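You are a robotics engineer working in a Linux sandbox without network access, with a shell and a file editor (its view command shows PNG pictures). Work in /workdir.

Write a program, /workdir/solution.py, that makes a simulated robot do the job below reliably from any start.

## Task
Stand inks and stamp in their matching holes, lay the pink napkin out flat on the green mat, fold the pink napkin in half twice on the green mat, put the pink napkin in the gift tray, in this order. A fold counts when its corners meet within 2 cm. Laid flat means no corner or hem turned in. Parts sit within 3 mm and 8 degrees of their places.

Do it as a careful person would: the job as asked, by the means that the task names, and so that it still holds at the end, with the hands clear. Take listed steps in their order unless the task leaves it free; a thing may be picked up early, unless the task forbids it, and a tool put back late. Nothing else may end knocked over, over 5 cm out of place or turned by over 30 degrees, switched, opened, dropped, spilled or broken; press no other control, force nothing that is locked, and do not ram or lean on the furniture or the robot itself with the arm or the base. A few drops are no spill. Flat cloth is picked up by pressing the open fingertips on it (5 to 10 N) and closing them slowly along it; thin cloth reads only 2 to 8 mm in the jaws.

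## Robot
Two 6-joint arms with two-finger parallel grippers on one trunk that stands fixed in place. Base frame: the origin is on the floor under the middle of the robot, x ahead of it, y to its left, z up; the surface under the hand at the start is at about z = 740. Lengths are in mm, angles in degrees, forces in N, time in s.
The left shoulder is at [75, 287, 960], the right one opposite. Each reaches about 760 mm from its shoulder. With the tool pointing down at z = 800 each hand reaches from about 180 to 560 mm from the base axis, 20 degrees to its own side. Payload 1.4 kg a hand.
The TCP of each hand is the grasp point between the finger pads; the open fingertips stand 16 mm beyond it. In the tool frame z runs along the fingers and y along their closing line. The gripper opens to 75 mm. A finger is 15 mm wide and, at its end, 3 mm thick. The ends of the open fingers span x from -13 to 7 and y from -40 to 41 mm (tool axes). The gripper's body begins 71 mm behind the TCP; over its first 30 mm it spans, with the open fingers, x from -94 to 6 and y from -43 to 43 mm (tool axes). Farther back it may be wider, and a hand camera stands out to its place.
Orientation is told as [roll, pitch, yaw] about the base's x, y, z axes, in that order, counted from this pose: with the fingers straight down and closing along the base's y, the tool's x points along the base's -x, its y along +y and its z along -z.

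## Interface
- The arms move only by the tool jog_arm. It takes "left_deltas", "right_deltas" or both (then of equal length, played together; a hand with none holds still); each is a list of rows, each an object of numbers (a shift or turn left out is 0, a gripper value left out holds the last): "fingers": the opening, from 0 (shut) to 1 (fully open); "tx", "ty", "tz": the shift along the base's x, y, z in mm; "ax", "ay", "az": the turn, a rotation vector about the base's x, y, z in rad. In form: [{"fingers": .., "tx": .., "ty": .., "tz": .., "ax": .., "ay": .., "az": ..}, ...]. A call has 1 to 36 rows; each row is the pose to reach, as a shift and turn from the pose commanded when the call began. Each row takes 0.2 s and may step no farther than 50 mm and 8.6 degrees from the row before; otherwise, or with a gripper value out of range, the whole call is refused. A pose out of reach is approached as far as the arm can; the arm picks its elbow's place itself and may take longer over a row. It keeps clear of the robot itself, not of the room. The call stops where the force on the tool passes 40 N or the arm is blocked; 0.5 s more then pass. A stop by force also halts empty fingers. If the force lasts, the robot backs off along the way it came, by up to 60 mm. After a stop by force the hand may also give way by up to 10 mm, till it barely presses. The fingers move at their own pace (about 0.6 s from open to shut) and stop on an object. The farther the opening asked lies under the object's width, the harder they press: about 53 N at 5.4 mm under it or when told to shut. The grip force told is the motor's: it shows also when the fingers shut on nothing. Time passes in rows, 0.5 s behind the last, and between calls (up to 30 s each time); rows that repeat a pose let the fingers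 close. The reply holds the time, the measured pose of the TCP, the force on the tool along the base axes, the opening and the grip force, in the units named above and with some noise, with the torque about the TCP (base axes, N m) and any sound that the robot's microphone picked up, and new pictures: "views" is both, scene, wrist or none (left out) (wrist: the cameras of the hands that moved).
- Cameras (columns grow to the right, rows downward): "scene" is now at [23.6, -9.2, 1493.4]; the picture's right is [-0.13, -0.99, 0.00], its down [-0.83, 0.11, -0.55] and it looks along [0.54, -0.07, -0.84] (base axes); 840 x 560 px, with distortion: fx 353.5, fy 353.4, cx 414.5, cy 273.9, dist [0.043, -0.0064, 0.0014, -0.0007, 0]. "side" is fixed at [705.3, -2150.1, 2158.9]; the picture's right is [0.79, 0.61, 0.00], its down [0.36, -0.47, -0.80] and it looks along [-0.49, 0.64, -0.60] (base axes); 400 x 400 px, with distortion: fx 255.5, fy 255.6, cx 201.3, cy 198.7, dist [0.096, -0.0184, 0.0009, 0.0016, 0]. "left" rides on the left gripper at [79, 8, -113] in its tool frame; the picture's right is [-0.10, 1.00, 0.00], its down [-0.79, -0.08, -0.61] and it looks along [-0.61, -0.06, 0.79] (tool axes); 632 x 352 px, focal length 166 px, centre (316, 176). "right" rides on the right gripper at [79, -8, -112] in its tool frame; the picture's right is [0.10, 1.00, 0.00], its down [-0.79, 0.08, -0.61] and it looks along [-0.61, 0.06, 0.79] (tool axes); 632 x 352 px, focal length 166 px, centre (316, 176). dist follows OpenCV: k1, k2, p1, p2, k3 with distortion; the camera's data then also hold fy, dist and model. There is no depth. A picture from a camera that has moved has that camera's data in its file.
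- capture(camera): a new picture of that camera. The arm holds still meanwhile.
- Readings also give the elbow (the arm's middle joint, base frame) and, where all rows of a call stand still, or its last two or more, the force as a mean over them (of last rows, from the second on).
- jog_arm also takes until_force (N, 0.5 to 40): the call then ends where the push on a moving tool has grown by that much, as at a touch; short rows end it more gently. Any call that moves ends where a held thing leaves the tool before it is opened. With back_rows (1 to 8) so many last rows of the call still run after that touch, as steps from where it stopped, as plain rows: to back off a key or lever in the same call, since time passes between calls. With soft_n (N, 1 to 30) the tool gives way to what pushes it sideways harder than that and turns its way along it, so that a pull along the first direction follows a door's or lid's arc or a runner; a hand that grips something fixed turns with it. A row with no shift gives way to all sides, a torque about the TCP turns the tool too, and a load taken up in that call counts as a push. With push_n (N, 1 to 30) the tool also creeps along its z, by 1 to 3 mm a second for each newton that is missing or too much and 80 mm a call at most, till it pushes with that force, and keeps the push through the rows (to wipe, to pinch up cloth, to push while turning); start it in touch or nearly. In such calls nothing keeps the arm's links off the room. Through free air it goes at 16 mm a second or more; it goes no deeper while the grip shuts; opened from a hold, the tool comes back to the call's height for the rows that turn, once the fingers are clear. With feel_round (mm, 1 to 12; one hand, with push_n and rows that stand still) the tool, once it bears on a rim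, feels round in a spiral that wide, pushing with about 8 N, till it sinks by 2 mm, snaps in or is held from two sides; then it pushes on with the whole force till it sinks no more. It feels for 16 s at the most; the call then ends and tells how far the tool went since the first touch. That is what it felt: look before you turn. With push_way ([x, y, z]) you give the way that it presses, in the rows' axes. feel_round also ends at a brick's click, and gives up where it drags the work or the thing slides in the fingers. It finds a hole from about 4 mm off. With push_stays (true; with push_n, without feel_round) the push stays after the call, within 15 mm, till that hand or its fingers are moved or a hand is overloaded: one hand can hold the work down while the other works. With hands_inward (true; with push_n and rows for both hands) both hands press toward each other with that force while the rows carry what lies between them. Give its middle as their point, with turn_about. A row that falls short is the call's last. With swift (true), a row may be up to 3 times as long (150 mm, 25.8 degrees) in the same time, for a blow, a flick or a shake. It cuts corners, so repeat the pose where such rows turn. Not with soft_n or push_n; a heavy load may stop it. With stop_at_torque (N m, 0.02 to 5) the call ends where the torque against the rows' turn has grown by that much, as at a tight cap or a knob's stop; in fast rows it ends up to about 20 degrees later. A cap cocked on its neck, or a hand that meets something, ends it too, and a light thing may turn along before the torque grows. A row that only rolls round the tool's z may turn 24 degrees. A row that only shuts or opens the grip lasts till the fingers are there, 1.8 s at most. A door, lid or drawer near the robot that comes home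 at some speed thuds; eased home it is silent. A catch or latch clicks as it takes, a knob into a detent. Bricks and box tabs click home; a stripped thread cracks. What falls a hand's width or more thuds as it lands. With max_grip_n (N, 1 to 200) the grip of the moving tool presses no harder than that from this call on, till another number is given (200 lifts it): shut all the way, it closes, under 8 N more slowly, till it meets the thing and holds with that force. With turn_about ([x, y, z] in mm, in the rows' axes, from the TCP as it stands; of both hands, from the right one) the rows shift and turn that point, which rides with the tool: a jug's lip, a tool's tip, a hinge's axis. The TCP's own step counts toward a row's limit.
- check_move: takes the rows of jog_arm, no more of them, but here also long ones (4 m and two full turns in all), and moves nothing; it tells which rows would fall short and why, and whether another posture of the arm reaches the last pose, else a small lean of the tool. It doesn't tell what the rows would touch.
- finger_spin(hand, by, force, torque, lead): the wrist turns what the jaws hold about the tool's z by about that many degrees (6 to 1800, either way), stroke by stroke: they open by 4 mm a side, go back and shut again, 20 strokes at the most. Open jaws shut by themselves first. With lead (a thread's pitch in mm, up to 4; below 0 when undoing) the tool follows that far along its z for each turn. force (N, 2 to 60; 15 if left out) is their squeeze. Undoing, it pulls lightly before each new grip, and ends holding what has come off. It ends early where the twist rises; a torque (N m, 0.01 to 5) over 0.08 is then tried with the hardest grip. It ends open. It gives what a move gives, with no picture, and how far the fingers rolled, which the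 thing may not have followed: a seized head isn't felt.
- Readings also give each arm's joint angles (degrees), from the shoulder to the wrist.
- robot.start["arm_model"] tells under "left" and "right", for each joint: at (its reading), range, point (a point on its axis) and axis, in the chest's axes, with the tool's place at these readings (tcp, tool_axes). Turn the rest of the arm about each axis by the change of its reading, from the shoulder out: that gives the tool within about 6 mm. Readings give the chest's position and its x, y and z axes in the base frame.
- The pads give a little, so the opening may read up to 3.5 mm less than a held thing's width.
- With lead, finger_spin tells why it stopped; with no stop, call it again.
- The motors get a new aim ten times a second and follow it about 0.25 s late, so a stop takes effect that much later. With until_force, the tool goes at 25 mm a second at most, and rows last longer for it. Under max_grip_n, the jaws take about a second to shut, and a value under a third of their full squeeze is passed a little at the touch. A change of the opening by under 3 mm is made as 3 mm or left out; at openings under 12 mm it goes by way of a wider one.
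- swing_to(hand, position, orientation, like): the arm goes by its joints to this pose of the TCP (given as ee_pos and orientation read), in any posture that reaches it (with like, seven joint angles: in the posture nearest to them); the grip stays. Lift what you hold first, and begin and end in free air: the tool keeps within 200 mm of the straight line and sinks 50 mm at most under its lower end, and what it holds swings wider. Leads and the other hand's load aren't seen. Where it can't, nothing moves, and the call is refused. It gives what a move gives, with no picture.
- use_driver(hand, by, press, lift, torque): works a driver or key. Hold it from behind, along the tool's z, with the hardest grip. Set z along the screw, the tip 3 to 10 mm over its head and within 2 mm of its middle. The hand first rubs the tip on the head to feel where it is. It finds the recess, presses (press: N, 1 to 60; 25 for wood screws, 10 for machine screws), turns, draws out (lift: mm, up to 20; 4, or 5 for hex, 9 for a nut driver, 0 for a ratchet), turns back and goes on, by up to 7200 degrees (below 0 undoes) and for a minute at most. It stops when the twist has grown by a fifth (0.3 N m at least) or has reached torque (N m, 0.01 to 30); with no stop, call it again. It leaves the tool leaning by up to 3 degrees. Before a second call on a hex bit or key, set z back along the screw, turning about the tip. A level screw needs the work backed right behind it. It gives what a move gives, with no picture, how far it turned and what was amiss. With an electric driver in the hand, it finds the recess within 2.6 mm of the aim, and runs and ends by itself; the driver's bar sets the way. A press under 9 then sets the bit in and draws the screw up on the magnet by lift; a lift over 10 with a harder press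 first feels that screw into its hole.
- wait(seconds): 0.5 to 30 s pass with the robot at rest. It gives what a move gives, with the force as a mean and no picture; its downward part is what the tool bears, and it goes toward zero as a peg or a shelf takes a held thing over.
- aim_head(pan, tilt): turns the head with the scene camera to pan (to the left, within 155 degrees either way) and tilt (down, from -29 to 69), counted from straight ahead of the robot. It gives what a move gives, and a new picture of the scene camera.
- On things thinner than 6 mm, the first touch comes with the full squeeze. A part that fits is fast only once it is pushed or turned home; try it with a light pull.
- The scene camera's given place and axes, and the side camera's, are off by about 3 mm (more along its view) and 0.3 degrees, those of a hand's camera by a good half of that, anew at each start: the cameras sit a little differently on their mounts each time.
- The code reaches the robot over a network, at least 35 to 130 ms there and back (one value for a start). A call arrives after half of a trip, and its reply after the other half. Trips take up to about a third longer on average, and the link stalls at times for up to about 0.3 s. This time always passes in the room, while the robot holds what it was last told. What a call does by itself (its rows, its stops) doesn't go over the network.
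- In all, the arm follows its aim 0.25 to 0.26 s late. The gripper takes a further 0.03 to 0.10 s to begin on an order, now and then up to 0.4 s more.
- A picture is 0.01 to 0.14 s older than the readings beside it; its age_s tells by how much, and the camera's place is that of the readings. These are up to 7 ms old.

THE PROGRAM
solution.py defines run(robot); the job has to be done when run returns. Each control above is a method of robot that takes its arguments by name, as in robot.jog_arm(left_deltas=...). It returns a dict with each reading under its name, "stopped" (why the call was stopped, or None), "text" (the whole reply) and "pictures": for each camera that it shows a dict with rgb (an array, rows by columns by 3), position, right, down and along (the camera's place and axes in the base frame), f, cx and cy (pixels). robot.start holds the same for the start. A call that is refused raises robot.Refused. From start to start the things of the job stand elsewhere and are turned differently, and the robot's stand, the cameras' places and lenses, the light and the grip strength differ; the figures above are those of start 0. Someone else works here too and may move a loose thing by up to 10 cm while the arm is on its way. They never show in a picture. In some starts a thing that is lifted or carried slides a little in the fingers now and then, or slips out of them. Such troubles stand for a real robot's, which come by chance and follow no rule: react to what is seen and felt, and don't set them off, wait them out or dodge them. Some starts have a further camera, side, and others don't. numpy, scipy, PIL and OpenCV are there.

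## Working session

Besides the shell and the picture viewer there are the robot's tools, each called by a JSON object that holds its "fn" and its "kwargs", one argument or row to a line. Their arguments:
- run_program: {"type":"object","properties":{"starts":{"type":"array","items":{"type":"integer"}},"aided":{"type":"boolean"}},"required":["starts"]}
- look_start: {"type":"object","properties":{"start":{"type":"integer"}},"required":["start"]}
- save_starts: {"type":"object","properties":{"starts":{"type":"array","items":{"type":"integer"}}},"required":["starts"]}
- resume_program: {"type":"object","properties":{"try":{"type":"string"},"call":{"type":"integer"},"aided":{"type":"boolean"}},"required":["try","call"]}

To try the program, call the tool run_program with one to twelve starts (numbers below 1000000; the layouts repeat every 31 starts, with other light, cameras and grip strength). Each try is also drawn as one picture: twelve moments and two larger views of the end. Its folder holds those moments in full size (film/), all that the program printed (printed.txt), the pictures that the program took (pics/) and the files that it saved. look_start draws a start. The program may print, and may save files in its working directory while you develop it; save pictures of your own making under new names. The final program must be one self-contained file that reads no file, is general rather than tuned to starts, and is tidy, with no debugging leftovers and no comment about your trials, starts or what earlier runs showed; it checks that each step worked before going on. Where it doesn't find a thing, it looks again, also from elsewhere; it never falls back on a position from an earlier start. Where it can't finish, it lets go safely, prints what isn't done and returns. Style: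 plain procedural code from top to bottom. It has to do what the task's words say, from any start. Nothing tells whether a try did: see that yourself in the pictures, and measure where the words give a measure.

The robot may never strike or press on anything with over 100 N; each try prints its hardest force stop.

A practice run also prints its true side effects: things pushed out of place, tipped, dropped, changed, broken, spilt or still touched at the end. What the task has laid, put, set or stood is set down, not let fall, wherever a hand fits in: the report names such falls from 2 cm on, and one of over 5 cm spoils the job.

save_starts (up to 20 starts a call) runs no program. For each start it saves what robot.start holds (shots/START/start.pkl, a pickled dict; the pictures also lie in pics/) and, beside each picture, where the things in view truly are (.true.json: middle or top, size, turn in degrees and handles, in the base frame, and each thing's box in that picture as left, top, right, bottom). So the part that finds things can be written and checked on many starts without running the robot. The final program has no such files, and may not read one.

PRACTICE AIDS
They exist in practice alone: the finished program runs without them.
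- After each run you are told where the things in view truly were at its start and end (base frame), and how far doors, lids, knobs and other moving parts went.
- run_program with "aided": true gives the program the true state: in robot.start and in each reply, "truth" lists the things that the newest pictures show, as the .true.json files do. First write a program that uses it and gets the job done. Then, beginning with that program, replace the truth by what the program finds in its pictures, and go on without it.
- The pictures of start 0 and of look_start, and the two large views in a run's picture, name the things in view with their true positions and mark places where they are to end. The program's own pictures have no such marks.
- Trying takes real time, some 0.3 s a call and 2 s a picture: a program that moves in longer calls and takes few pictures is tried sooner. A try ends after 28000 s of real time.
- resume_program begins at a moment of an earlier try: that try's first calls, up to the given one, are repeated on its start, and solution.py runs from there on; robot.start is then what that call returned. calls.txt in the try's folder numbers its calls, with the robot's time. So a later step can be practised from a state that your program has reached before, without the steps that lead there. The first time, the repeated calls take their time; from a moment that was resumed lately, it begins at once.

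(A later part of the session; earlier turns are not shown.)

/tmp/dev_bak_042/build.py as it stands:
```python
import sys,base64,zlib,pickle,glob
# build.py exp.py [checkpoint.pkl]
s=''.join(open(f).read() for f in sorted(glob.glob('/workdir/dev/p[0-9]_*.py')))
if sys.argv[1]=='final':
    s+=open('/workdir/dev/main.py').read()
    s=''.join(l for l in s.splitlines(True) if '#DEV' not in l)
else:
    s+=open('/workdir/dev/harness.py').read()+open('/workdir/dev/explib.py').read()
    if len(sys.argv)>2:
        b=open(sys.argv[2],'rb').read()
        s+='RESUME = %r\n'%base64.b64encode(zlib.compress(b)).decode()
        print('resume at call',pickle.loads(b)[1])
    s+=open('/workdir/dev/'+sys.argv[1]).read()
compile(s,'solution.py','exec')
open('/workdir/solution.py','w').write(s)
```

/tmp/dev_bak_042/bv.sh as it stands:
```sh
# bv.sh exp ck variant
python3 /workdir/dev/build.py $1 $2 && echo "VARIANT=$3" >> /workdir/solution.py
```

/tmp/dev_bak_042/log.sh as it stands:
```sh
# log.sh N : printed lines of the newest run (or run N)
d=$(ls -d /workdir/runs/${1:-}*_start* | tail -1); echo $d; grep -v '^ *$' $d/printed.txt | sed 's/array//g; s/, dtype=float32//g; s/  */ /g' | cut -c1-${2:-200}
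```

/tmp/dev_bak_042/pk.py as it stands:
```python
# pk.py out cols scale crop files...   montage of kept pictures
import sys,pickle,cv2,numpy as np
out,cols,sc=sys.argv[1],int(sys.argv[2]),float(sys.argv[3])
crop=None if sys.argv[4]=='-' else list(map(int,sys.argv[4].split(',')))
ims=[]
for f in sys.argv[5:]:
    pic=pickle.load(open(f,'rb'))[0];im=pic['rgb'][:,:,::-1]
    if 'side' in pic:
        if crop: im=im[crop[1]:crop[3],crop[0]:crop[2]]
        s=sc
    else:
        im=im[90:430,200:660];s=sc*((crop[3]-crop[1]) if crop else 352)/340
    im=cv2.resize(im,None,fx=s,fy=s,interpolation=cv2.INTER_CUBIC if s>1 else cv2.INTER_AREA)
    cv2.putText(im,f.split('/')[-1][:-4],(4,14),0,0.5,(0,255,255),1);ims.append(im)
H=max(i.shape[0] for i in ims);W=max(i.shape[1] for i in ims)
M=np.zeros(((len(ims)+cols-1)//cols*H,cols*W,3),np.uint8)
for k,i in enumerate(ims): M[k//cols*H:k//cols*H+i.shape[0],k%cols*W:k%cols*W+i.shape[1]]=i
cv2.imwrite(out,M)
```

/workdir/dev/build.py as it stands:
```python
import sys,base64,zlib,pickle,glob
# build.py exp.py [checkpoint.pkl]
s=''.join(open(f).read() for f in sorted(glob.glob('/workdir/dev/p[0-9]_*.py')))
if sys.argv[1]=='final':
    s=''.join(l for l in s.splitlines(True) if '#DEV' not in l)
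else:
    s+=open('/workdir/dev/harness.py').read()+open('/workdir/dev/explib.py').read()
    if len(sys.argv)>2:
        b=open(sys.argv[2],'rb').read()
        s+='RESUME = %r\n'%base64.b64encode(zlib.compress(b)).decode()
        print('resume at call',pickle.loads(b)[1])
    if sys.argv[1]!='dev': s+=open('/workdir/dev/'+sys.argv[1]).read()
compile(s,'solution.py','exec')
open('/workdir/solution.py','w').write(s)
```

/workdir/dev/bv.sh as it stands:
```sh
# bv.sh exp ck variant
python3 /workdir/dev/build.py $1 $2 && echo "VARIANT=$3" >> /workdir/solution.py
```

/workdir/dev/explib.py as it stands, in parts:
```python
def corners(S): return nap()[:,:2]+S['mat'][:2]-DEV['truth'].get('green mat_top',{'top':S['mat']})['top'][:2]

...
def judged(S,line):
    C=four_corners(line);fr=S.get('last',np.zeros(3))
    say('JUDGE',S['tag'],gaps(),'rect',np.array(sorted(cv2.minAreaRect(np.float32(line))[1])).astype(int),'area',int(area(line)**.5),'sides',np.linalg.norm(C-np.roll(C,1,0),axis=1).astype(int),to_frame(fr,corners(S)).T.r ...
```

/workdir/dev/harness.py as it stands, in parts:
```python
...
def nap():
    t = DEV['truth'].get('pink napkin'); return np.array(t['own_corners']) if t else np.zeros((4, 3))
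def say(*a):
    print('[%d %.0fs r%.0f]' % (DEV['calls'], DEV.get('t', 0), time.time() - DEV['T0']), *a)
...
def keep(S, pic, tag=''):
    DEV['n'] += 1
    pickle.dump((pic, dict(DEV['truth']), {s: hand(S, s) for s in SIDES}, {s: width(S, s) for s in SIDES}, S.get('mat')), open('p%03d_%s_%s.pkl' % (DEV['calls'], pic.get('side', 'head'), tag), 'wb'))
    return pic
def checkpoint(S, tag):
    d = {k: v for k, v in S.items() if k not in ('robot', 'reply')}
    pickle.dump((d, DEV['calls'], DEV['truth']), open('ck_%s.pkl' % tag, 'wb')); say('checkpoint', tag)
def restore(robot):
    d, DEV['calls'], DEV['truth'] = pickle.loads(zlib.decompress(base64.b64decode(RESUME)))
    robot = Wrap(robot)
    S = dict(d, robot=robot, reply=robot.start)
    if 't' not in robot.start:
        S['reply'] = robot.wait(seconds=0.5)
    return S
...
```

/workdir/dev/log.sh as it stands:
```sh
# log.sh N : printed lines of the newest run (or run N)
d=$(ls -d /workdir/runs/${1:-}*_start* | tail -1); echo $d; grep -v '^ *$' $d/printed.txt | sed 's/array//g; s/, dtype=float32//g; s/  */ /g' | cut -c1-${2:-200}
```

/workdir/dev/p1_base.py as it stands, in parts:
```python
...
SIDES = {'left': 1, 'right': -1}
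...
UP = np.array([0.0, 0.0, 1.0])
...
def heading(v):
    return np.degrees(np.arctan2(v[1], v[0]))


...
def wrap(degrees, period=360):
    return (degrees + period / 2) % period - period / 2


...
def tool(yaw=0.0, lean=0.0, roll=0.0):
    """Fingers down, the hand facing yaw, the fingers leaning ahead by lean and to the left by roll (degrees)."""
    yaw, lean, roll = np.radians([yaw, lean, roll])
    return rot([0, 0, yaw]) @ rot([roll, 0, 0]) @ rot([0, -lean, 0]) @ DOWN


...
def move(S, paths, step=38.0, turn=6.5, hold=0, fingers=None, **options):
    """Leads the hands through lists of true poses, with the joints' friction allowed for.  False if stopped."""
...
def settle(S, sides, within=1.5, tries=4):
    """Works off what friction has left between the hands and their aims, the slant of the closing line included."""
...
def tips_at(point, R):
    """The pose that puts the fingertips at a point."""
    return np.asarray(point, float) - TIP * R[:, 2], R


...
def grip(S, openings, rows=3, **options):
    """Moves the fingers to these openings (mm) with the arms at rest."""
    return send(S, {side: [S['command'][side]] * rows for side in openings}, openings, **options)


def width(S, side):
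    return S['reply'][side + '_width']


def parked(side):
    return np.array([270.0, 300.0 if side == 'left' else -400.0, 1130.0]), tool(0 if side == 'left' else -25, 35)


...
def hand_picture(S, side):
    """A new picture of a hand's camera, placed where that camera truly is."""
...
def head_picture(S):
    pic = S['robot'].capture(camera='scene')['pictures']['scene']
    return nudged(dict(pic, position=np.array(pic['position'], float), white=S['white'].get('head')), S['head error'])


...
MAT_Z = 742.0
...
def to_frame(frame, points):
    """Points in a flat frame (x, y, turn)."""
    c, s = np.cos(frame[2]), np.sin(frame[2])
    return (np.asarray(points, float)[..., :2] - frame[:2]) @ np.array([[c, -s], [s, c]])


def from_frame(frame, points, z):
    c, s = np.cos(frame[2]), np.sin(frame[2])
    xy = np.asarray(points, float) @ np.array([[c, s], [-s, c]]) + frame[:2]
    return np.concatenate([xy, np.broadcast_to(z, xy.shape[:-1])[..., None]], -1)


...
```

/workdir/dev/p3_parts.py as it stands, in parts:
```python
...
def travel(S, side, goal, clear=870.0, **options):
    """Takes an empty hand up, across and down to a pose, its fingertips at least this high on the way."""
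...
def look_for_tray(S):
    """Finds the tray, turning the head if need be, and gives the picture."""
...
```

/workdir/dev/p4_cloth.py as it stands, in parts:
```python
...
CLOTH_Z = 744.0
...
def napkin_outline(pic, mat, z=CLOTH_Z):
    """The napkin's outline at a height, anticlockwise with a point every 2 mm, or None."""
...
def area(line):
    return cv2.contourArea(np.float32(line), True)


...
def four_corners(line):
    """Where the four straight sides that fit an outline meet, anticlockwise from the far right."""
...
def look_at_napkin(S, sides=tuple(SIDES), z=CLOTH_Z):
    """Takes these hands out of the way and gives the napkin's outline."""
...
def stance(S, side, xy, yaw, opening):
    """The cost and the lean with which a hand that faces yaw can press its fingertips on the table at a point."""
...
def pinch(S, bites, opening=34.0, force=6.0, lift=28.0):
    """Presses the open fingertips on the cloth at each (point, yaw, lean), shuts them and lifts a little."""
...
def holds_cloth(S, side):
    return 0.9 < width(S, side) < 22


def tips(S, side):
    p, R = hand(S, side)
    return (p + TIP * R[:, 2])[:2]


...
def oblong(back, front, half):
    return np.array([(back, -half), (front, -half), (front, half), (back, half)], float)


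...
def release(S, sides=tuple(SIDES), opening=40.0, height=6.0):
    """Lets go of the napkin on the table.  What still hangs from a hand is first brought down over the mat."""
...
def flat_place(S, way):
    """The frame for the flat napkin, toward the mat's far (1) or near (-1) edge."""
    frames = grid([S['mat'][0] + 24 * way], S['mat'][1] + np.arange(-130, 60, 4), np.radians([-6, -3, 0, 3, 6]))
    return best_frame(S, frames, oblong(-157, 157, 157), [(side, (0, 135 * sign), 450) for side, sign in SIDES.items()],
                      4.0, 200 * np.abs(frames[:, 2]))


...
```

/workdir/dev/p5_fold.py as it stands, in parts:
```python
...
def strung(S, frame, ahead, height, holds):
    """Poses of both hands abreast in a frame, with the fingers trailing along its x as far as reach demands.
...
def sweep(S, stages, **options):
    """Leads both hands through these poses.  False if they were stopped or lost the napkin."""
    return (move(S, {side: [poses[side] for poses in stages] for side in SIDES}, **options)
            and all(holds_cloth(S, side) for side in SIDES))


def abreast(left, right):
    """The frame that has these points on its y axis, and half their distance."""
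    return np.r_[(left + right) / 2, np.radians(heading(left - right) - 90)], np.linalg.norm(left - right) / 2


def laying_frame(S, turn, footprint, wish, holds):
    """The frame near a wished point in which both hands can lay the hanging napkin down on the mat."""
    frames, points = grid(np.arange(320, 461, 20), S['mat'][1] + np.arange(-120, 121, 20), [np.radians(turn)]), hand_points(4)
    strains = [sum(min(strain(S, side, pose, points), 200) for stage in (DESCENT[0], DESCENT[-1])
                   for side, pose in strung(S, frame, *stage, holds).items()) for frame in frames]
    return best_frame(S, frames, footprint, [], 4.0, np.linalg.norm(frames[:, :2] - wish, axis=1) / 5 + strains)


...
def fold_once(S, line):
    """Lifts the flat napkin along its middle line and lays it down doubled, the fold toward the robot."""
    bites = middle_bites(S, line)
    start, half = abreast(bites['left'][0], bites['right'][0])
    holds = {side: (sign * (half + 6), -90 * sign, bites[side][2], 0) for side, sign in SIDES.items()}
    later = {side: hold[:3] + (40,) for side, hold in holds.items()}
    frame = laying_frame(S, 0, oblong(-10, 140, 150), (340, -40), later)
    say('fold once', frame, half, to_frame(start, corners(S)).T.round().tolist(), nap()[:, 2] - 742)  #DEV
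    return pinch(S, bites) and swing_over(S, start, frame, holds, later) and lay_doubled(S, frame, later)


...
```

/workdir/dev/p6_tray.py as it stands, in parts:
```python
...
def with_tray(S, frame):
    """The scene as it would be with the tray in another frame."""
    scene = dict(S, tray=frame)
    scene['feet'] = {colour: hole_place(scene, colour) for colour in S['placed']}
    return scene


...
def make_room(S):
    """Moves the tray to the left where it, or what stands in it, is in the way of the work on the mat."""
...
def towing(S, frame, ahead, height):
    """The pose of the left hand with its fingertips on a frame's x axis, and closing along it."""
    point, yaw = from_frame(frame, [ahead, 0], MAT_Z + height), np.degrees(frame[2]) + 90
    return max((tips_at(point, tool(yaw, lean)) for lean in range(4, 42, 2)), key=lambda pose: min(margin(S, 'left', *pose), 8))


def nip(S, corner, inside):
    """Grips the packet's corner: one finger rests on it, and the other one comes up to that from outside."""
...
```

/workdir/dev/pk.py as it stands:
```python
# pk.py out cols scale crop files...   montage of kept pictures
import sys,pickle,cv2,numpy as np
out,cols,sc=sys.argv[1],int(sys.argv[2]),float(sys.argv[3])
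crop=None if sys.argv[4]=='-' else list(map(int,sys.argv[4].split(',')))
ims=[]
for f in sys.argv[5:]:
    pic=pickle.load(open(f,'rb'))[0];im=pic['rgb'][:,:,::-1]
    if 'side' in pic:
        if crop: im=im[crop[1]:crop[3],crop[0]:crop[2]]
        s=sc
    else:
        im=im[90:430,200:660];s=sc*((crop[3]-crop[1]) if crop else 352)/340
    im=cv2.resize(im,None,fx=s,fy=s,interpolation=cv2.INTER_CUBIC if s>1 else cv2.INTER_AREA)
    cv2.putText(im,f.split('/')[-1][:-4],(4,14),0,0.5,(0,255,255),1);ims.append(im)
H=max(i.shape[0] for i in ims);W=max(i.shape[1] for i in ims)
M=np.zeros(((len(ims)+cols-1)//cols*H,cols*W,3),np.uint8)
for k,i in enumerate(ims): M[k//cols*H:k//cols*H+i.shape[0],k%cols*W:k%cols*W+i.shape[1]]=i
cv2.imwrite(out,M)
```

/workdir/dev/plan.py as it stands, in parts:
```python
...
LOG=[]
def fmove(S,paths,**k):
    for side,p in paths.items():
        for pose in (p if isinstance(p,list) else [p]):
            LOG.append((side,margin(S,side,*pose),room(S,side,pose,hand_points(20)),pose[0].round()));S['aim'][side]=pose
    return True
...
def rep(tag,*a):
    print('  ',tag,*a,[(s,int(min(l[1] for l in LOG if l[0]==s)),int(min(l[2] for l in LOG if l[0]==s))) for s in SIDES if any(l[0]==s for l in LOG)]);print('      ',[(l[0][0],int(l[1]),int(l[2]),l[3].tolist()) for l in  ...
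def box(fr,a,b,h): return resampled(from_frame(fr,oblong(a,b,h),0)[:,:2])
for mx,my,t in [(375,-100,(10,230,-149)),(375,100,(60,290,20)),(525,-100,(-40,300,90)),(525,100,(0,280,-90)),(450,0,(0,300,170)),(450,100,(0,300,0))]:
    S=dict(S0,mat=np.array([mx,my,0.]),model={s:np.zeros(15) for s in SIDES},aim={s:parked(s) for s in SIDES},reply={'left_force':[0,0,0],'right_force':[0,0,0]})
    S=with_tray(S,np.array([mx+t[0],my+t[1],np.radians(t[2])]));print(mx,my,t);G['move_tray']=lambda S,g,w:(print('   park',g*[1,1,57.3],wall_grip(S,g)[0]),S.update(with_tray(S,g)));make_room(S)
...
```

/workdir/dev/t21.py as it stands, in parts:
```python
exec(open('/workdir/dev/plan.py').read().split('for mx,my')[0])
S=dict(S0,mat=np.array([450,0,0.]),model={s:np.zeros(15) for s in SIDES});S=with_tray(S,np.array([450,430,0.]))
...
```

```bash
cd /workdir; python3 - <<'E'
s=open('dev/p6_tray.py').read()
s=s.replace("point, yaw = from_frame(frame, [ahead, 0], MAT_Z + height), np.degrees(frame[2]) + 90\n    return max(","point, yaw = from_frame(frame, [ahead, 0], MAT_Z + height), wrap(np.degrees(frame[2]) + 110, 180) - 20\n    return max(")
open('dev/p6_tray.py','w').write(s)
E
cat > dev/exp37.py <<'E'
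V0=dict(h=60,inward=30,depth=26,opening=56,roll=50,x0=62,x1=128,z=5,inside=19,turn=35,back=22,side=(13,20))
def shovel(S,end,along,depth,opening,V,z=None):
    R=tool(np.degrees(end[2]),0,V['roll']);up=R[:,1]*np.sign(R[2,1])
    return tips_at(from_frame(end,[along,depth],MAT_Z+(z or V['z']))+up*opening/2,R)
def st(tag,fr): say(tag,to_frame(fr,corners(CUR[0])).T.round().tolist(),(nap()[:,2]-742).round().tolist(),[width(CUR[0],s) for s in SIDES],[to_frame(fr,tips(CUR[0],s)).round().tolist() for s in SIDES])
CUR=[None]
def take_end(S,line,V):
    c=four_corners(line);end=np.r_[c[3],np.radians(heading(c[0]-c[3]))];diag=end+[0,0,np.pi/4];st('start',end)
    if not nip(S,diag,V['inside']): return None
    move(S,{'left':towing(S,diag,V['inward'],V['h'])},step=14,hold=1);settle(S,['left'],3,2);st('lifted',end)
    P=lambda a,d,o=V['opening'],z=None:shovel(S,end,a,d,o,V,z)
    travel(S,'right',P(V['x0']+20,-55,z=50),hold=1,fingers={'right':V['opening']})
    move(S,{'right':P(V['x0'],-25)},step=15,hold=1);settle(S,['right'],2,3);keep(S,hand_picture(S,'right'),'g');keep(S,head_picture(S),'g')
    move(S,{'right':P(V['x0'],V['depth'])},step=10,hold=1);settle(S,['right'],2,2);st('in',end);keep(S,hand_picture(S,'right'),'g')
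    move(S,{'right':P(V['x1'],V['depth'])},step=8,hold=1);settle(S,['right'],2,2);st('traced',end);keep(S,hand_picture(S,'right'),'g')
    op=np.linspace(V['opening'],0,7)[1:]
    if not move(S,{'right':[P(V['x1'],V['depth'],o,V['z']+3) for o in op]},hold=2,fingers={'right':op}): grip(S,{'right':0})
    st('shut',end);keep(S,hand_picture(S,'right'),'g')
    return end
def zlay(S,V):
    start,half=abreast(tips(S,'left'),tips(S,'right'));half=V.get('half',62)
    H=lambda t:{'left':(half,-120,15,t and 35),'right':(-half,-90,-15,t and 45)}
    frame=np.r_[V.get('at',(340,-90)),np.radians(V['turn'])]
    goal=np.r_[from_frame(frame,[-40,0],0)[:2],frame[2]];mid=np.r_[from_frame(start,[120,0],0)[:2],start[2]]
    sweep(S,[strung(S,start,15,90,H(1))],step=16,hold=1);st('up',start);keep(S,hand_picture(S,'right'),'g')
    sweep(S,[strung(S,start,120,230,H(0))]+[strung(S,mid+(goal-mid)*s,0,z,H(0)) for s,z in ((.33,300),(.66,315),(1,315))],step=26,turn=5,hold=3);settle(S,SIDES,4,1)
    st('hang',frame);keep(S,hand_picture(S,'right'),'g');keep(S,head_picture(S),'g')
    sweep(S,[strung(S,frame,a,z,H(0)) for a,z in ((60,268),(130,215),(190,150))],step=26,hold=2);st('half',frame)
    pic=head_picture(S);line=napkin_outline(pic,S['mat']);keep(S,dict(pic,line=line),'after')
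    C=corners(S);low=C[np.argsort(to_frame(frame,C)[:,0])[:2]].mean(0);e=to_frame(frame,low)
    uv=to_frame(frame,line);near=uv[(np.abs(uv[:,1]-(e[1]+78))<50)&(uv[:,0]<e[0]+40)];a,b=np.polyfit(near[:,1],near[:,0],1)
    f2=np.r_[low,frame[2]-np.arctan(a)];f2[:2]=from_frame(f2,[0,78],0)[:2];S['last']=f2;say('free end',e,np.degrees(a),a*e[1]+b)
    f3=np.r_[from_frame(f2,[0,(V['side'][1]-V['side'][0])/2],0)[:2],f2[2]]
    sweep(S,[strung(S,f3,a,z,H(t)) for a,z,t in ((150,145,0),(95,115,1),(50,65,1),(V['back'],25,1))],step=20,hold=1);settle(S,SIDES,2,3)
    sweep(S,[strung(S,f3,V['back'],14,H(1))],step=10,hold=1);settle(S,SIDES,2,2);st('down',f2);keep(S,hand_picture(S,'right'),'g')
    grip(S,dict.fromkeys(SIDES,16));st('open',f2)
    move(S,{s:[(p-R[:,2]*d+UP*u,R) for d,u in ((30,0),(50,40))] for s,(p,R) in S['aim'].items()},step=14,hold=1);st('off',f2)
    S['tag']='after';line=look_at_napkin(S,z=CLOTH_Z+2);judged(S,line)
def run(robot):
    S=restore(robot);CUR[0]=S;V=dict(V0,**VARIANT)
    try:
        line=look_at_napkin(S)
        if area(line)>70000:
            fold_once(S,line);release(S,opening=26,height=14);S['tag']='after';line=look_at_napkin(S,z=CLOTH_Z+2);judged(S,line);checkpoint(S,'once')
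        if take_end(S,line,V) is not None and all(holds_cloth(S,s) for s in SIDES):
            checkpoint(S,'held');zlay(S,V);checkpoint(S,'twice')
    except Exception: print(traceback.format_exc())
    print(' \n'*1100)
E
sh dev/bv.sh exp37.py runs/024_start2/ck_flat0.pkl '{}'
cat > /tmp/pl.py <<'E'
exec(open('/workdir/dev/plan.py').read().split('for mx,my')[0])
G.update(st=lambda *a:None,hand_picture=lambda *a:None,head_picture=lambda *a:None)
for mx,my in [(425,-100)]:
    S=dict(S0,mat=np.array([mx,my,0.]),model={s:np.zeros(15) for s in SIDES},aim={s:parked(s) for s in SIDES},reply={'left_force':[0,0,0],'right_force':[0,0,0]})
    S=with_tray(S,np.array([mx,350,0.]))
    fp=flat_place(S,-1);fold_once(S,box(fp,-158,158,158));rep('once',fp[:2],S['last'])
    S['aim']={s:parked(s) for s in SIDES};take_end(S,box(S['last'],-20,137,158),V0);print([(l[0][0],int(l[1]),int(l[2])) for l in LOG]);rep('take')
    half=62;H=lambda t:{'left':(half,-120,15,t and 35),'right':(-half,-90,-15,t and 45)};frame=np.r_[340,-90,np.radians(35)]
    for a,z,t in ((-40,315,0),(60,268,0),(190,150,0),(95,115,1),(22,14,1)): fmove(S,strung(S,frame,a,z,H(t)));rep(a,z)
E
python3 /tmp/pl.py
```

```text
resume at call 380
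   once [ 401. -126.] [360. -80.   0.] [('left', 6, 52), ('right', 6, 52)]
[('l', 41, 127), ('l', 41, 114), ('l', 33, 92), ('l', -8, 70), ('l', 15, 38), ('l', 10, 40), ('l', 11, 40), ('l', 12, 42), ('l', 13, 43), ('l', 14, 45), ('l', 15, 47), ('l', 16, 49), ('l', 17, 49), ('l', 13, 45), ('l', 13, 58), ('r', 20, 100), ('r', 18, 119), ('r', 11, 148), ('r', 20, 94), ('r', 31, 49), ('r', 30, 49), ('r', 30, 49), ('r', 30, 48), ('r', 30, 45), ('r', 30, 41), ('r', 30, 38), ('r', 30, 34), ('r', 30, 30)]
   take [('left', -8, 38), ('right', 11, 30)]
       [('l', -8, 70, [338.0, -229.0, 884.0])]
   -40 315 [('left', 8, 167), ('right', 9, 123)]
   60 268 [('left', 9, 173), ('right', 8, 220)]
   190 150 [('left', 18, 132), ('right', 12, 195)]
   95 115 [('left', 53, 104), ('right', 40, 126)]
   22 14 [('left', 50, 50), ('right', 29, 25)]
```

{"fn": "resume_program", "kwargs": {
  "try": "024_start2",
  "call": 380,
  "aided": true
}}

```text
start 2: the program ran to its end; ended at 667 s after 26 calls; force stops 0; side effects: none; picture: runs/054_start2/film.png
truly, at the start (base frame, mm): gift tray middle [388.0, 220.0, 754.0], turned -149.0 degrees; blue ink bottle middle [219.0, -226.0, 769.0], turned 35.0 degrees; red ink bottle middle [311.0, -356.0, 769.0], turned 108.0 degrees; yellow ink bottle middle [404.0, -383.0, 769.0], turned -34.0 degrees; green ink bottle middle [259.0, -396.0, 769.0], turned 0.0 degrees; snowflake stamp middle [424.0, -454.0, 767.0], turned 18.0 degrees; pink napkin middle [561.0, -326.0, 756.0], its own corners [[530.0, -233.0, 744.0], [513.0, -313.0, 741.0], [552.0, -492.0, 741.0], [644.0, -270.0, 741.0]], 32% lying open; green mat top [425.0, -100.0, 742.0], turned -90.0 degrees; gift tray top [405.0, 194.0, 746.0], turned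 -149.0 degrees
truly, at the end (base frame, mm): gift tray middle [377.0, 218.0, 754.0], turned -144.0 degrees; blue ink bottle middle [380.0, 351.0, 773.0], turned -173.0 degrees; red ink bottle middle [348.0, 328.0, 773.0], turned -107.0 degrees; yellow ink bottle middle [317.0, 305.0, 773.0], turned 114.0 degrees; green ink bottle middle [285.0, 282.0, 773.0], turned 155.0 degrees; snowflake stamp middle [252.0, 258.0, 771.0], turned -178.0 degrees; pink napkin middle [479.0, -121.0, 744.0], its own corners [[553.0, 34.0, 743.0], [555.0, 34.0, 743.0], [553.0, -276.0, 743.0], [549.0, -275.0, 750.0]], 50% lying open; green mat top [425.0, -100.0, 742.0], turned -90.0 degrees; gift tray top [395.0, 193.0, 746.0], turned -144.0 degrees; green album page middle [347.0, -615.0, 755.0], turned -87.0 degrees
 8.0] [26.2, 25.7] [[-106.0, 578.0], [-122.0, -121.0]]
stopped: stopped in row 3 (left hand): the arm was blocked (hand on something outside); the commanded pose is now the measured one
[405 662s r100] nip 19 [ 399.1 -278.1   46.3] 0.0 [ 45.1 122.8] 310 [[0.0, 0.0, 0.0, 0.0], [0.0, 0.0, 0.0, 0.0]]
```

```bash
cd /workdir; sh dev/log.sh "" 260 | grep -v ' open '; ls runs/054_start2
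```

```text
/workdir/runs/054_start2
[381 603s r2] fold once [ 420. -119.5 0. ] 136.34875761946677 [[153.0, -157.0, -163.0, 152.0], [156.0, 156.0, -149.0, -157.0]] [1. 5. 6. 7.]
[391 628s r40] pinch [('left', ([430.4, 4.3, -90.3, 3. ])), ('right', ([ 429.1, -268.4, 89.7, 3. ]))] [([ 0.4, -3.2, 12.1]), ([-3.1, 0. , 11.1])] [([-0.5, -2.5]), ([-1.8, -0.3])] [2.2, 1.8]
[394 636s r60] hanging [[242.0, 240.0, 229.0, 259.0], [160.0, 158.0, -148.0, -149.0]] [33. 24. 13. 24.] [2.2, 1.8]
[400 649s r93] JUDGE after [ 2 8 310 309 310 309] rect [160 318] area 220 sides [154 310 154 317] [[133, 135, 133, 129], [154, 154, -156, -155]] [1 1 1 8]
[400 649s r93] checkpoint once
[400 649s r93] start [[161.0, 163.0, 154.0, 150.0], [309.0, 309.0, -1.0, 0.0]] [1.0, 1.0, 1.0, 8.0] [26.2, 25.7] [[-106.0, 578.0], [-122.0, -121.0]]
stopped: stopped in row 3 (left hand): the arm was blocked (hand on something outside); the commanded pose is now the measured one
[405 662s r100] nip 19 [ 399.1 -278.1 46.3] 0.0 [ 45.1 122.8] 310 [[0.0, 0.0, 0.0, 0.0], [0.0, 0.0, 0.0, 0.0]]
calls.txt
ck_once.pkl
film
film.png
p381_head_pull.pkl
p400_head_after.pkl
pics
printed.txt
solution.py
```

View /workdir/runs/054_start2/film.png

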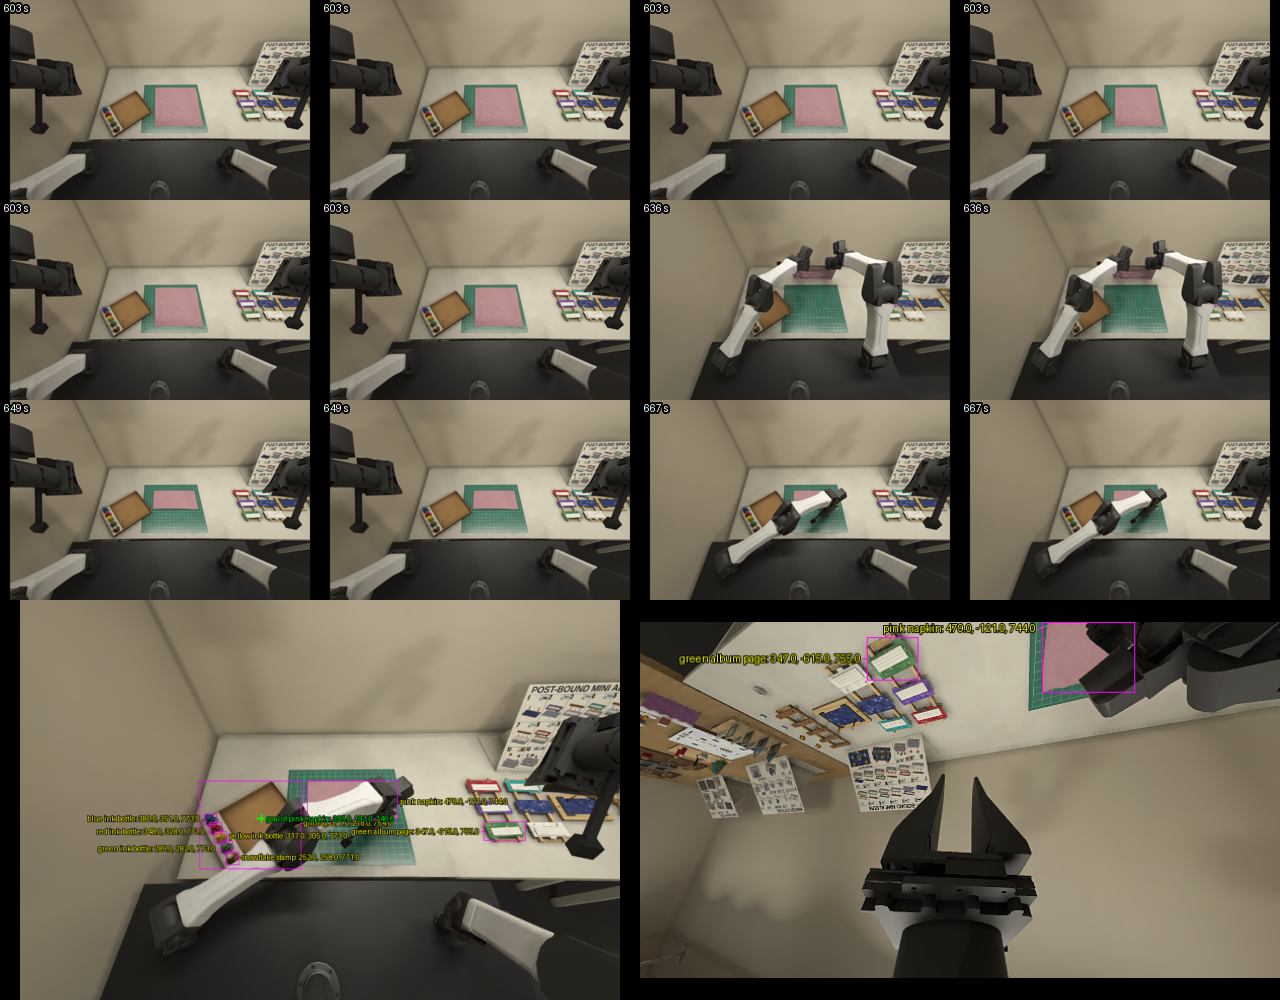

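```bash
cd /workdir; tail -8 runs/054_start2/calls.txt; ls runs/054_start2/film; grep -v '^ *$' runs/054_start2/printed.txt | tail -5 | cut -c1-400
```

```text
399 648.8 s jog_arm
400 648.9 s capture
401 653.7 s jog_arm
402 655.5 s jog_arm
403 657.0 s jog_arm
404 659.2 s jog_arm
405 662.2 s jog_arm
406 666.6 s jog_arm
00_603s.png
01_603s.png
02_603s.png
03_603s.png
04_603s.png
05_603s.png
06_636s.png
07_636s.png
08_649s.png
09_649s.png
10_667s.png
11_667s.png
[400 649s r93] JUDGE after [  2   8 310 309 310 309] rect [160 318] area 220 sides [154 310 154 317] [[133, 135, 133, 129], [154, 154, -156, -155]] [1 1 1 8]
[400 649s r93] checkpoint once
[400 649s r93] start [[161.0, 163.0, 154.0, 150.0], [309.0, 309.0, -1.0, 0.0]] [1.0, 1.0, 1.0, 8.0] [26.2, 25.7] [[-106.0, 578.0], [-122.0, -121.0]]
stopped: stopped in row 3 (left hand): the arm was blocked (hand on something outside); the commanded pose is now the measured one
[405 662s r100] nip 19 [ 399.1 -278.1   46.3] 0.0 [ 45.1 122.8] 310 [[0.0, 0.0, 0.0, 0.0], [0.0, 0.0, 0.0, 0.0]]
```

```bash
cd /workdir; python3 - <<'E'
s=open('dev/p5_fold.py').read()
s=s.replace("frame = laying_frame(S, 0, oblong(-10, 140, 150), (340, -40), later)","frame = laying_frame(S, 0, oblong(-10, 140, 142), (340, 0), later)")
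s=s.replace("np.arange(-120, 121, 20)","np.arange(-120, 121, 15)")
open('dev/p5_fold.py','w').write(s)
s=open('dev/exp37.py').read()
s=s.replace("        if area(line)>70000:\n","        if area(line)>70000:\n            look_for_tray(S);make_room(S);line=look_at_napkin(S)\n")
open('dev/exp37.py','w').write(s)
E
sh dev/bv.sh exp37.py runs/024_start2/ck_flat0.pkl '{}'; python3 /tmp/pl.py
```

```text
resume at call 380
   once [ 401. -126.] [360. -70.   0.] [('left', 6, 45), ('right', 6, 52)]
[('l', 40, 128), ('l', 39, 118), ('l', 32, 96), ('l', -8, 75), ('l', 16, 40), ('l', 11, 42), ('l', 12, 42), ('l', 13, 44), ('l', 14, 46), ('l', 15, 47), ('l', 15, 49), ('l', 16, 51), ('l', 17, 53), ('l', 14, 47), ('l', 12, 60), ('r', 21, 99), ('r', 19, 119), ('r', 13, 148), ('r', 22, 94), ('r', 31, 49), ('r', 30, 49), ('r', 30, 49), ('r', 30, 48), ('r', 30, 45), ('r', 30, 41), ('r', 30, 38), ('r', 30, 34), ('r', 30, 30)]
   take [('left', -8, 40), ('right', 13, 30)]
       [('l', -8, 75, [338.0, -220.0, 884.0])]
   -40 315 [('left', 8, 167), ('right', 9, 123)]
   60 268 [('left', 9, 173), ('right', 8, 220)]
   190 150 [('left', 18, 132), ('right', 12, 195)]
   95 115 [('left', 53, 104), ('right', 40, 126)]
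   22 14 [('left', 50, 50), ('right', 29, 25)]
```

{"fn": "resume_program", "kwargs": {
  "try": "024_start2",
  "call": 380,
  "aided": true
}}

```text
start 2: the program ran to its end; ended at 688 s after 47 calls; force stops 0; side effects: none; picture: runs/055_start2/film.png
truly, at the start (base frame, mm): gift tray middle [388.0, 220.0, 754.0], turned -149.0 degrees; blue ink bottle middle [219.0, -226.0, 769.0], turned 35.0 degrees; red ink bottle middle [311.0, -356.0, 769.0], turned 108.0 degrees; yellow ink bottle middle [404.0, -383.0, 769.0], turned -34.0 degrees; green ink bottle middle [259.0, -396.0, 769.0], turned 0.0 degrees; snowflake stamp middle [424.0, -454.0, 767.0], turned 18.0 degrees; pink napkin middle [561.0, -326.0, 756.0], its own corners [[530.0, -233.0, 744.0], [513.0, -313.0, 741.0], [552.0, -492.0, 741.0], [644.0, -270.0, 741.0]], 32% lying open; green mat top [425.0, -100.0, 742.0], turned -90.0 degrees; gift tray top [405.0, 194.0, 746.0], turned -149.0 degrees
truly, at the end (base frame, mm): gift tray middle [374.0, 270.0, 753.0], turned 176.0 degrees; blue ink bottle middle [462.0, 370.0, 773.0], turned 147.0 degrees; red ink bottle middle [423.0, 372.0, 773.0], turned -148.0 degrees; yellow ink bottle middle [384.0, 375.0, 773.0], turned 74.0 degrees; green ink bottle middle [345.0, 378.0, 773.0], turned 114.0 degrees; snowflake stamp middle [305.0, 381.0, 771.0], turned 142.0 degrees; pink napkin middle [413.0, -86.0, 744.0], its own corners [[489.0, 69.0, 743.0], [488.0, 71.0, 743.0], [487.0, -238.0, 744.0], [481.0, -241.0, 750.0]], 50% lying open; green mat top [425.0, -100.0, 742.0], turned -90.0 degrees; gift tray top [372.0, 239.0, 744.0], turned 176.0 degrees; green album page middle [347.0, -615.0, 755.0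], turned -87.0 degrees; purple album page middle [433.0, -615.0, 755.0], turned -88.0 degrees; ribbed drying rest middle [435.0, -615.0, 746.0], turned -90.0 degrees; red album page middle [519.0, -615.0, 755.0], turned -91.0 degrees
9 673s r111] checkpoint once
[419 673s r111] start [[168.0, 167.0, 156.0, 153.0], [308.0, 309.0, 0.0, 0.0]] [1.0, 1.0, 2.0, 8.0] [25.5, 25.7] [[-44.0, 531.0], [-61.0, -172.0]]
[426 686s r125] nip 19 [ 335.6 -230.9   46.2] 0.0 [11.  -0.3] 312 [[-13.0, -13.0, -11.0, -15.0], [-2.0, -1.0, -3.0, -3.0]]
```

```bash
cd /workdir; sh dev/log.sh "" 260 | grep -v ' open True\| open 0'; d=$(ls -d runs/*_start* | tail -1); python3 dev/pk.py /tmp/b.png 3 1.0 - $d/p*_g.pkl $d/p*_after.pkl
```

```text
/workdir/runs/055_start2
[383 603s r5] tray off [ 0. -50.] 40.0
[383 603s r5] carry tray [375.4 220.7 216.4] [375.4 270.7 176.4] 1.347750414519009 (-103, -15, 90, 5)
[390 614s r12] wall 2.4 [-0.4 -0.4 -1.4]
[399 631s r28] tray off [-1.4 1.6] 0.6180281365794542
[400 631s r30] fold once [360. -69.5 0. ] 136.30770798437626 [[153.0, -157.0, -163.0, 152.0], [156.0, 156.0, -149.0, -157.0]] [1. 5. 6. 7.]
[410 653s r56] pinch [('left', ([430.3, 4.1, -90.2, 3. ])), ('right', ([ 429.4, -268.5, 89.8, 3. ]))] [([-0.5, 0.5, 10.9]), ([-0.5, -0.2, 12.1])] [([-1.4, 0.8]), ([-1.7, 0.1])] [1.8, 1.8]
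[413 660s r81] hanging [[247.0, 246.0, 229.0, 251.0], [155.0, 151.0, -152.0, -154.0]] [31. 24. 15. 27.] [1.5, 1.8]
[419 673s r111] JUDGE after [ 1 6 309 308 308 309] rect [158 319] area 220 sides [156 308 153 319] [[137, 136, 132, 129], [150, 151, -158, -158]] [1 1 2 8]
[419 673s r111] checkpoint once
[419 673s r111] start [[168.0, 167.0, 156.0, 153.0], [308.0, 309.0, 0.0, 0.0]] [1.0, 1.0, 2.0, 8.0] [25.5, 25.7] [[-44.0, 531.0], [-61.0, -172.0]]
[426 686s r125] nip 19 [ 335.6 -230.9 46.2] 0.0 [11. -0.3] 312 [[-13.0, -13.0, -11.0, -15.0], [-2.0, -1.0, -3.0, -3.0]]Traceback (most recent call last):
  File "/workdir/dev/pk.py", line 7, in <module>
    pic=pickle.load(open(f,'rb'))[0];im=pic['rgb'][:,:,::-1]
                    ~~~~^^^^^^^^
FileNotFoundError: [Errno 2] No such file or directory: 'runs/055_start2/p*_g.pkl'
```

```bash
cd /workdir; python3 - <<'E'
s=open('dev/exp37.py').read()
s=s.replace("    if not nip(S,diag,V['inside']): return None\n","    spot=from_frame(diag,[V['inside'],0],0)[:2];yaw=np.degrees(diag[2])-90\n    if not pinch(S,{'left':(spot,yaw,stance(S,'left',spot,yaw,34)[1])},34,7,16): return None\n    st('pinched',end)\n")
s=s.replace("inward=30","inward=42").replace("inside=19","inside=35").replace("x0=62,x1=128","x0=66,x1=130").replace("side=(13,20)","side=(25,20)").replace("V.get('half',62)","V.get('half',57)")
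open('dev/exp37.py','w').write(s)
E
sh dev/bv.sh exp37.py runs/055_start2/ck_once.pkl '{}'
```

```text
resume at call 419
```

{"fn": "resume_program", "kwargs": {
  "try": "055_start2",
  "call": 419,
  "aided": true
}}

```text
start 2: the program ran to its end; ended at 753 s after 51 calls; force stops 1, the hardest at 40 N; side effects: none; picture: runs/056_start2/film.png
truly, at the start (base frame, mm): gift tray middle [388.0, 220.0, 754.0], turned -149.0 degrees; blue ink bottle middle [219.0, -226.0, 769.0], turned 35.0 degrees; red ink bottle middle [311.0, -356.0, 769.0], turned 108.0 degrees; yellow ink bottle middle [404.0, -383.0, 769.0], turned -34.0 degrees; green ink bottle middle [259.0, -396.0, 769.0], turned 0.0 degrees; snowflake stamp middle [424.0, -454.0, 767.0], turned 18.0 degrees; pink napkin middle [561.0, -326.0, 756.0], its own corners [[530.0, -233.0, 744.0], [513.0, -313.0, 741.0], [552.0, -492.0, 741.0], [644.0, -270.0, 741.0]], 32% lying open; green mat top [425.0, -100.0, 742.0], turned -90.0 degrees; gift tray top [405.0, 194.0, 746.0], turned -149.0 degrees
truly, at the end (base frame, mm): gift tray middle [373.0, 276.0, 753.0], turned 176.0 degrees; blue ink bottle middle [461.0, 376.0, 773.0], turned 147.0 degrees; red ink bottle middle [422.0, 378.0, 773.0], turned -148.0 degrees; yellow ink bottle middle [382.0, 381.0, 773.0], turned 74.0 degrees; green ink bottle middle [344.0, 384.0, 773.0], turned 114.0 degrees; snowflake stamp middle [303.0, 387.0, 771.0], turned 142.0 degrees; pink napkin middle [469.0, -12.0, 755.0], its own corners [[399.0, -52.0, 744.0], [415.0, -38.0, 742.0], [496.0, -8.0, 746.0], [386.0, -69.0, 743.0]], 20% lying open; green mat top [425.0, -100.0, 742.0], turned -90.0 degrees; gift tray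 top [371.0, 245.0, 744.0], turned 176.0 degrees; green album page middle [347.0, -615.0, 755.0], turned -87.0 degrees
0]]
[470 753s r290] after open 0.2 top 798.0 [[399, -52, 744], [415, -38, 742], [496, -8, 746], [386, -69, 743]] 
[470 753s r290] JUDGE after [ 21 125  86  21 106  42] rect [153 172] area 139 sides [172 165 107 150] [[18, 24, 74, 17], [-57, -37, 33, -78]] [2 0 4 1]
[470 753s r290] checkpoint twice
```

```bash
cd /workdir; sh dev/log.sh "" 260 | grep -v ' open True\| open 0'; d=$(ls -d runs/*_start* | tail -1); python3 dev/pk.py /tmp/b.png 3 1.0 - $d/p*_g.pkl $d/p*_after.pkl
```

```text
/workdir/runs/056_start2
[420 673s r89] start [[166.0, 165.0, 155.0, 152.0], [309.0, 310.0, 1.0, 1.0]] [1.0, 1.0, 2.0, 8.0] [25.5, 25.7] [[-46.0, 531.0], [-62.0, -172.0]]
[429 690s r116] pinch [('left', ([ 360.8, -206.1, -43.9, 27. ]))] [([-2.1, 3.6, 12.6])] [([-1.1, 1. ])] [1.5]
[429 690s r116] pinched [[156.0, 156.0, 146.0, 139.0], [290.0, 292.0, -14.0, -15.0]] [1.0, 1.0, 1.0, 8.0] [1.5, 25.7] [[27.0, 21.0], [-62.0, -172.0]]
[431 693s r123] lifted [[156.0, 156.0, 145.0, 115.0], [288.0, 291.0, -15.0, -23.0]] [1.0, 1.0, 1.0, 3.0] [1.5, 25.7] [[30.0, 31.0], [-62.0, -173.0]]
[440 705s r152] in [[156.0, 155.0, 138.0, 101.0], [288.0, 291.0, -14.0, -3.0]] [1.0, 1.0, 1.0, 1.0] [1.5, 55.7] [[31.0, 31.0], [65.0, 44.0]]
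[443 709s r161] traced [[156.0, 155.0, 162.0, 136.0], [288.0, 291.0, 3.0, 27.0]] [1.0, 1.0, 10.0, 7.0] [1.5, 55.7] [[31.0, 31.0], [130.0, 44.0]]
[445 712s r169] shut [[156.0, 155.0, 153.0, 134.0], [287.0, 291.0, -13.0, 30.0]] [1.0, 1.0, 3.0, 6.0] [1.5, 2.2] [[31.0, 31.0], [129.0, 30.0]]
[446 713s r172] checkpoint held
NOTE 447 ['right hand out of reach, approached as far as the arm can: row 10 (row 10: the arm would meet the other arm; short by 18.0 mm and 2.0 degrees)', 'the left forearm leant on something, up to 10 N']
refused: it found no way there; nothing moved
refused: it found no way there; nothing moved
[449 715s r186] up [[262.0, 263.0, -41.0, 24.0], [-77.0, -72.0, -48.0, -80.0]] [1.0, 1.0, 1.0, 65.0] [1.5, 2.2] [[81.0, 39.0], [23.0, -53.0]]
NOTE 450 ['the left forearm leant on something, up to 9 N']
NOTE 451 ['right hand out of reach, approached as far as the arm can: row 27 (row 27: the arm would meet the other arm; short by 9.0 mm and 4.0 degrees)', 'the left forearm leant on something, up to 21 N']
refused: it found no way there; nothing moved
NOTE 453 ['the right forearm leant on something, up to 5 N']
[454 724s r211] hang [[140.0, 138.0, -48.0, 131.0], [-6.0, -2.0, -29.0, -37.0]] [1.0, 1.0, 101.0, 221.0] [1.5, 2.2] [[7.0, -4.0], [127.0, -39.0]]
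NOTE 457 ['left hand out of reach, approached as far as the arm can: row 22 (row 22: the arm would meet the other arm; short by 15.0 mm and 2.0 degrees)', 'right hand out of reach, approached as far as the arm can: row 22 (row 22: the arm would meet the other 
[459 732s r234] half [[49.0, 78.0, 42.0, 49.0], [10.0, 9.0, 73.0, -58.0]] [7.0, 1.0, 160.0, 246.0] [1.5, 2.2] [[77.0, 22.0], [49.0, -56.0]]
[460 732s r236] free end [44.3 6.8] 146.13758356299968 4.971276096878116
stopped: stopped in row 14 (right hand): the force on the tool passed its limit at 40 N (the readings are from after the stop) (hand on the other arm); the commanded pose is now the measured one
NOTE 463 ['right hand out of reach, approached as far as the arm can: row 1 (row 1: joint 6 at its end (1 is at the shoulder); short by 5.0 mm and 6.0 degrees)']
[465 743s r275] down [[17.0, 24.0, 74.0, 20.0], [-56.0, -37.0, 33.0, -78.0]] [4.0, 0.0, 4.0, 5.0] [1.5, 2.2] [[11.0, 42.0], [16.0, -74.0]]
[467 745s r281] open [[18.0, 24.0, 74.0, 20.0], [-57.0, -37.0, 33.0, -76.0]] [2.0, 0.0, 3.0, 5.0] [15.4, 16.1] [[10.0, 42.0], [18.0, -71.0]]
[468 748s r285] off [[18.0, 24.0, 74.0, 17.0], [-57.0, -37.0, 33.0, -78.0]] [2.0, 0.0, 4.0, 1.0] [15.4, 16.3] [[-23.0, 74.0], [-26.0, -98.0]]
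[470 753s r290] JUDGE after [ 21 125 86 21 106 42] rect [153 172] area 139 sides [172 165 107 150] [[18, 24, 74, 17], [-57, -37, 33, -78]] [2 0 4 1]
[470 753s r290] checkpoint twice
```

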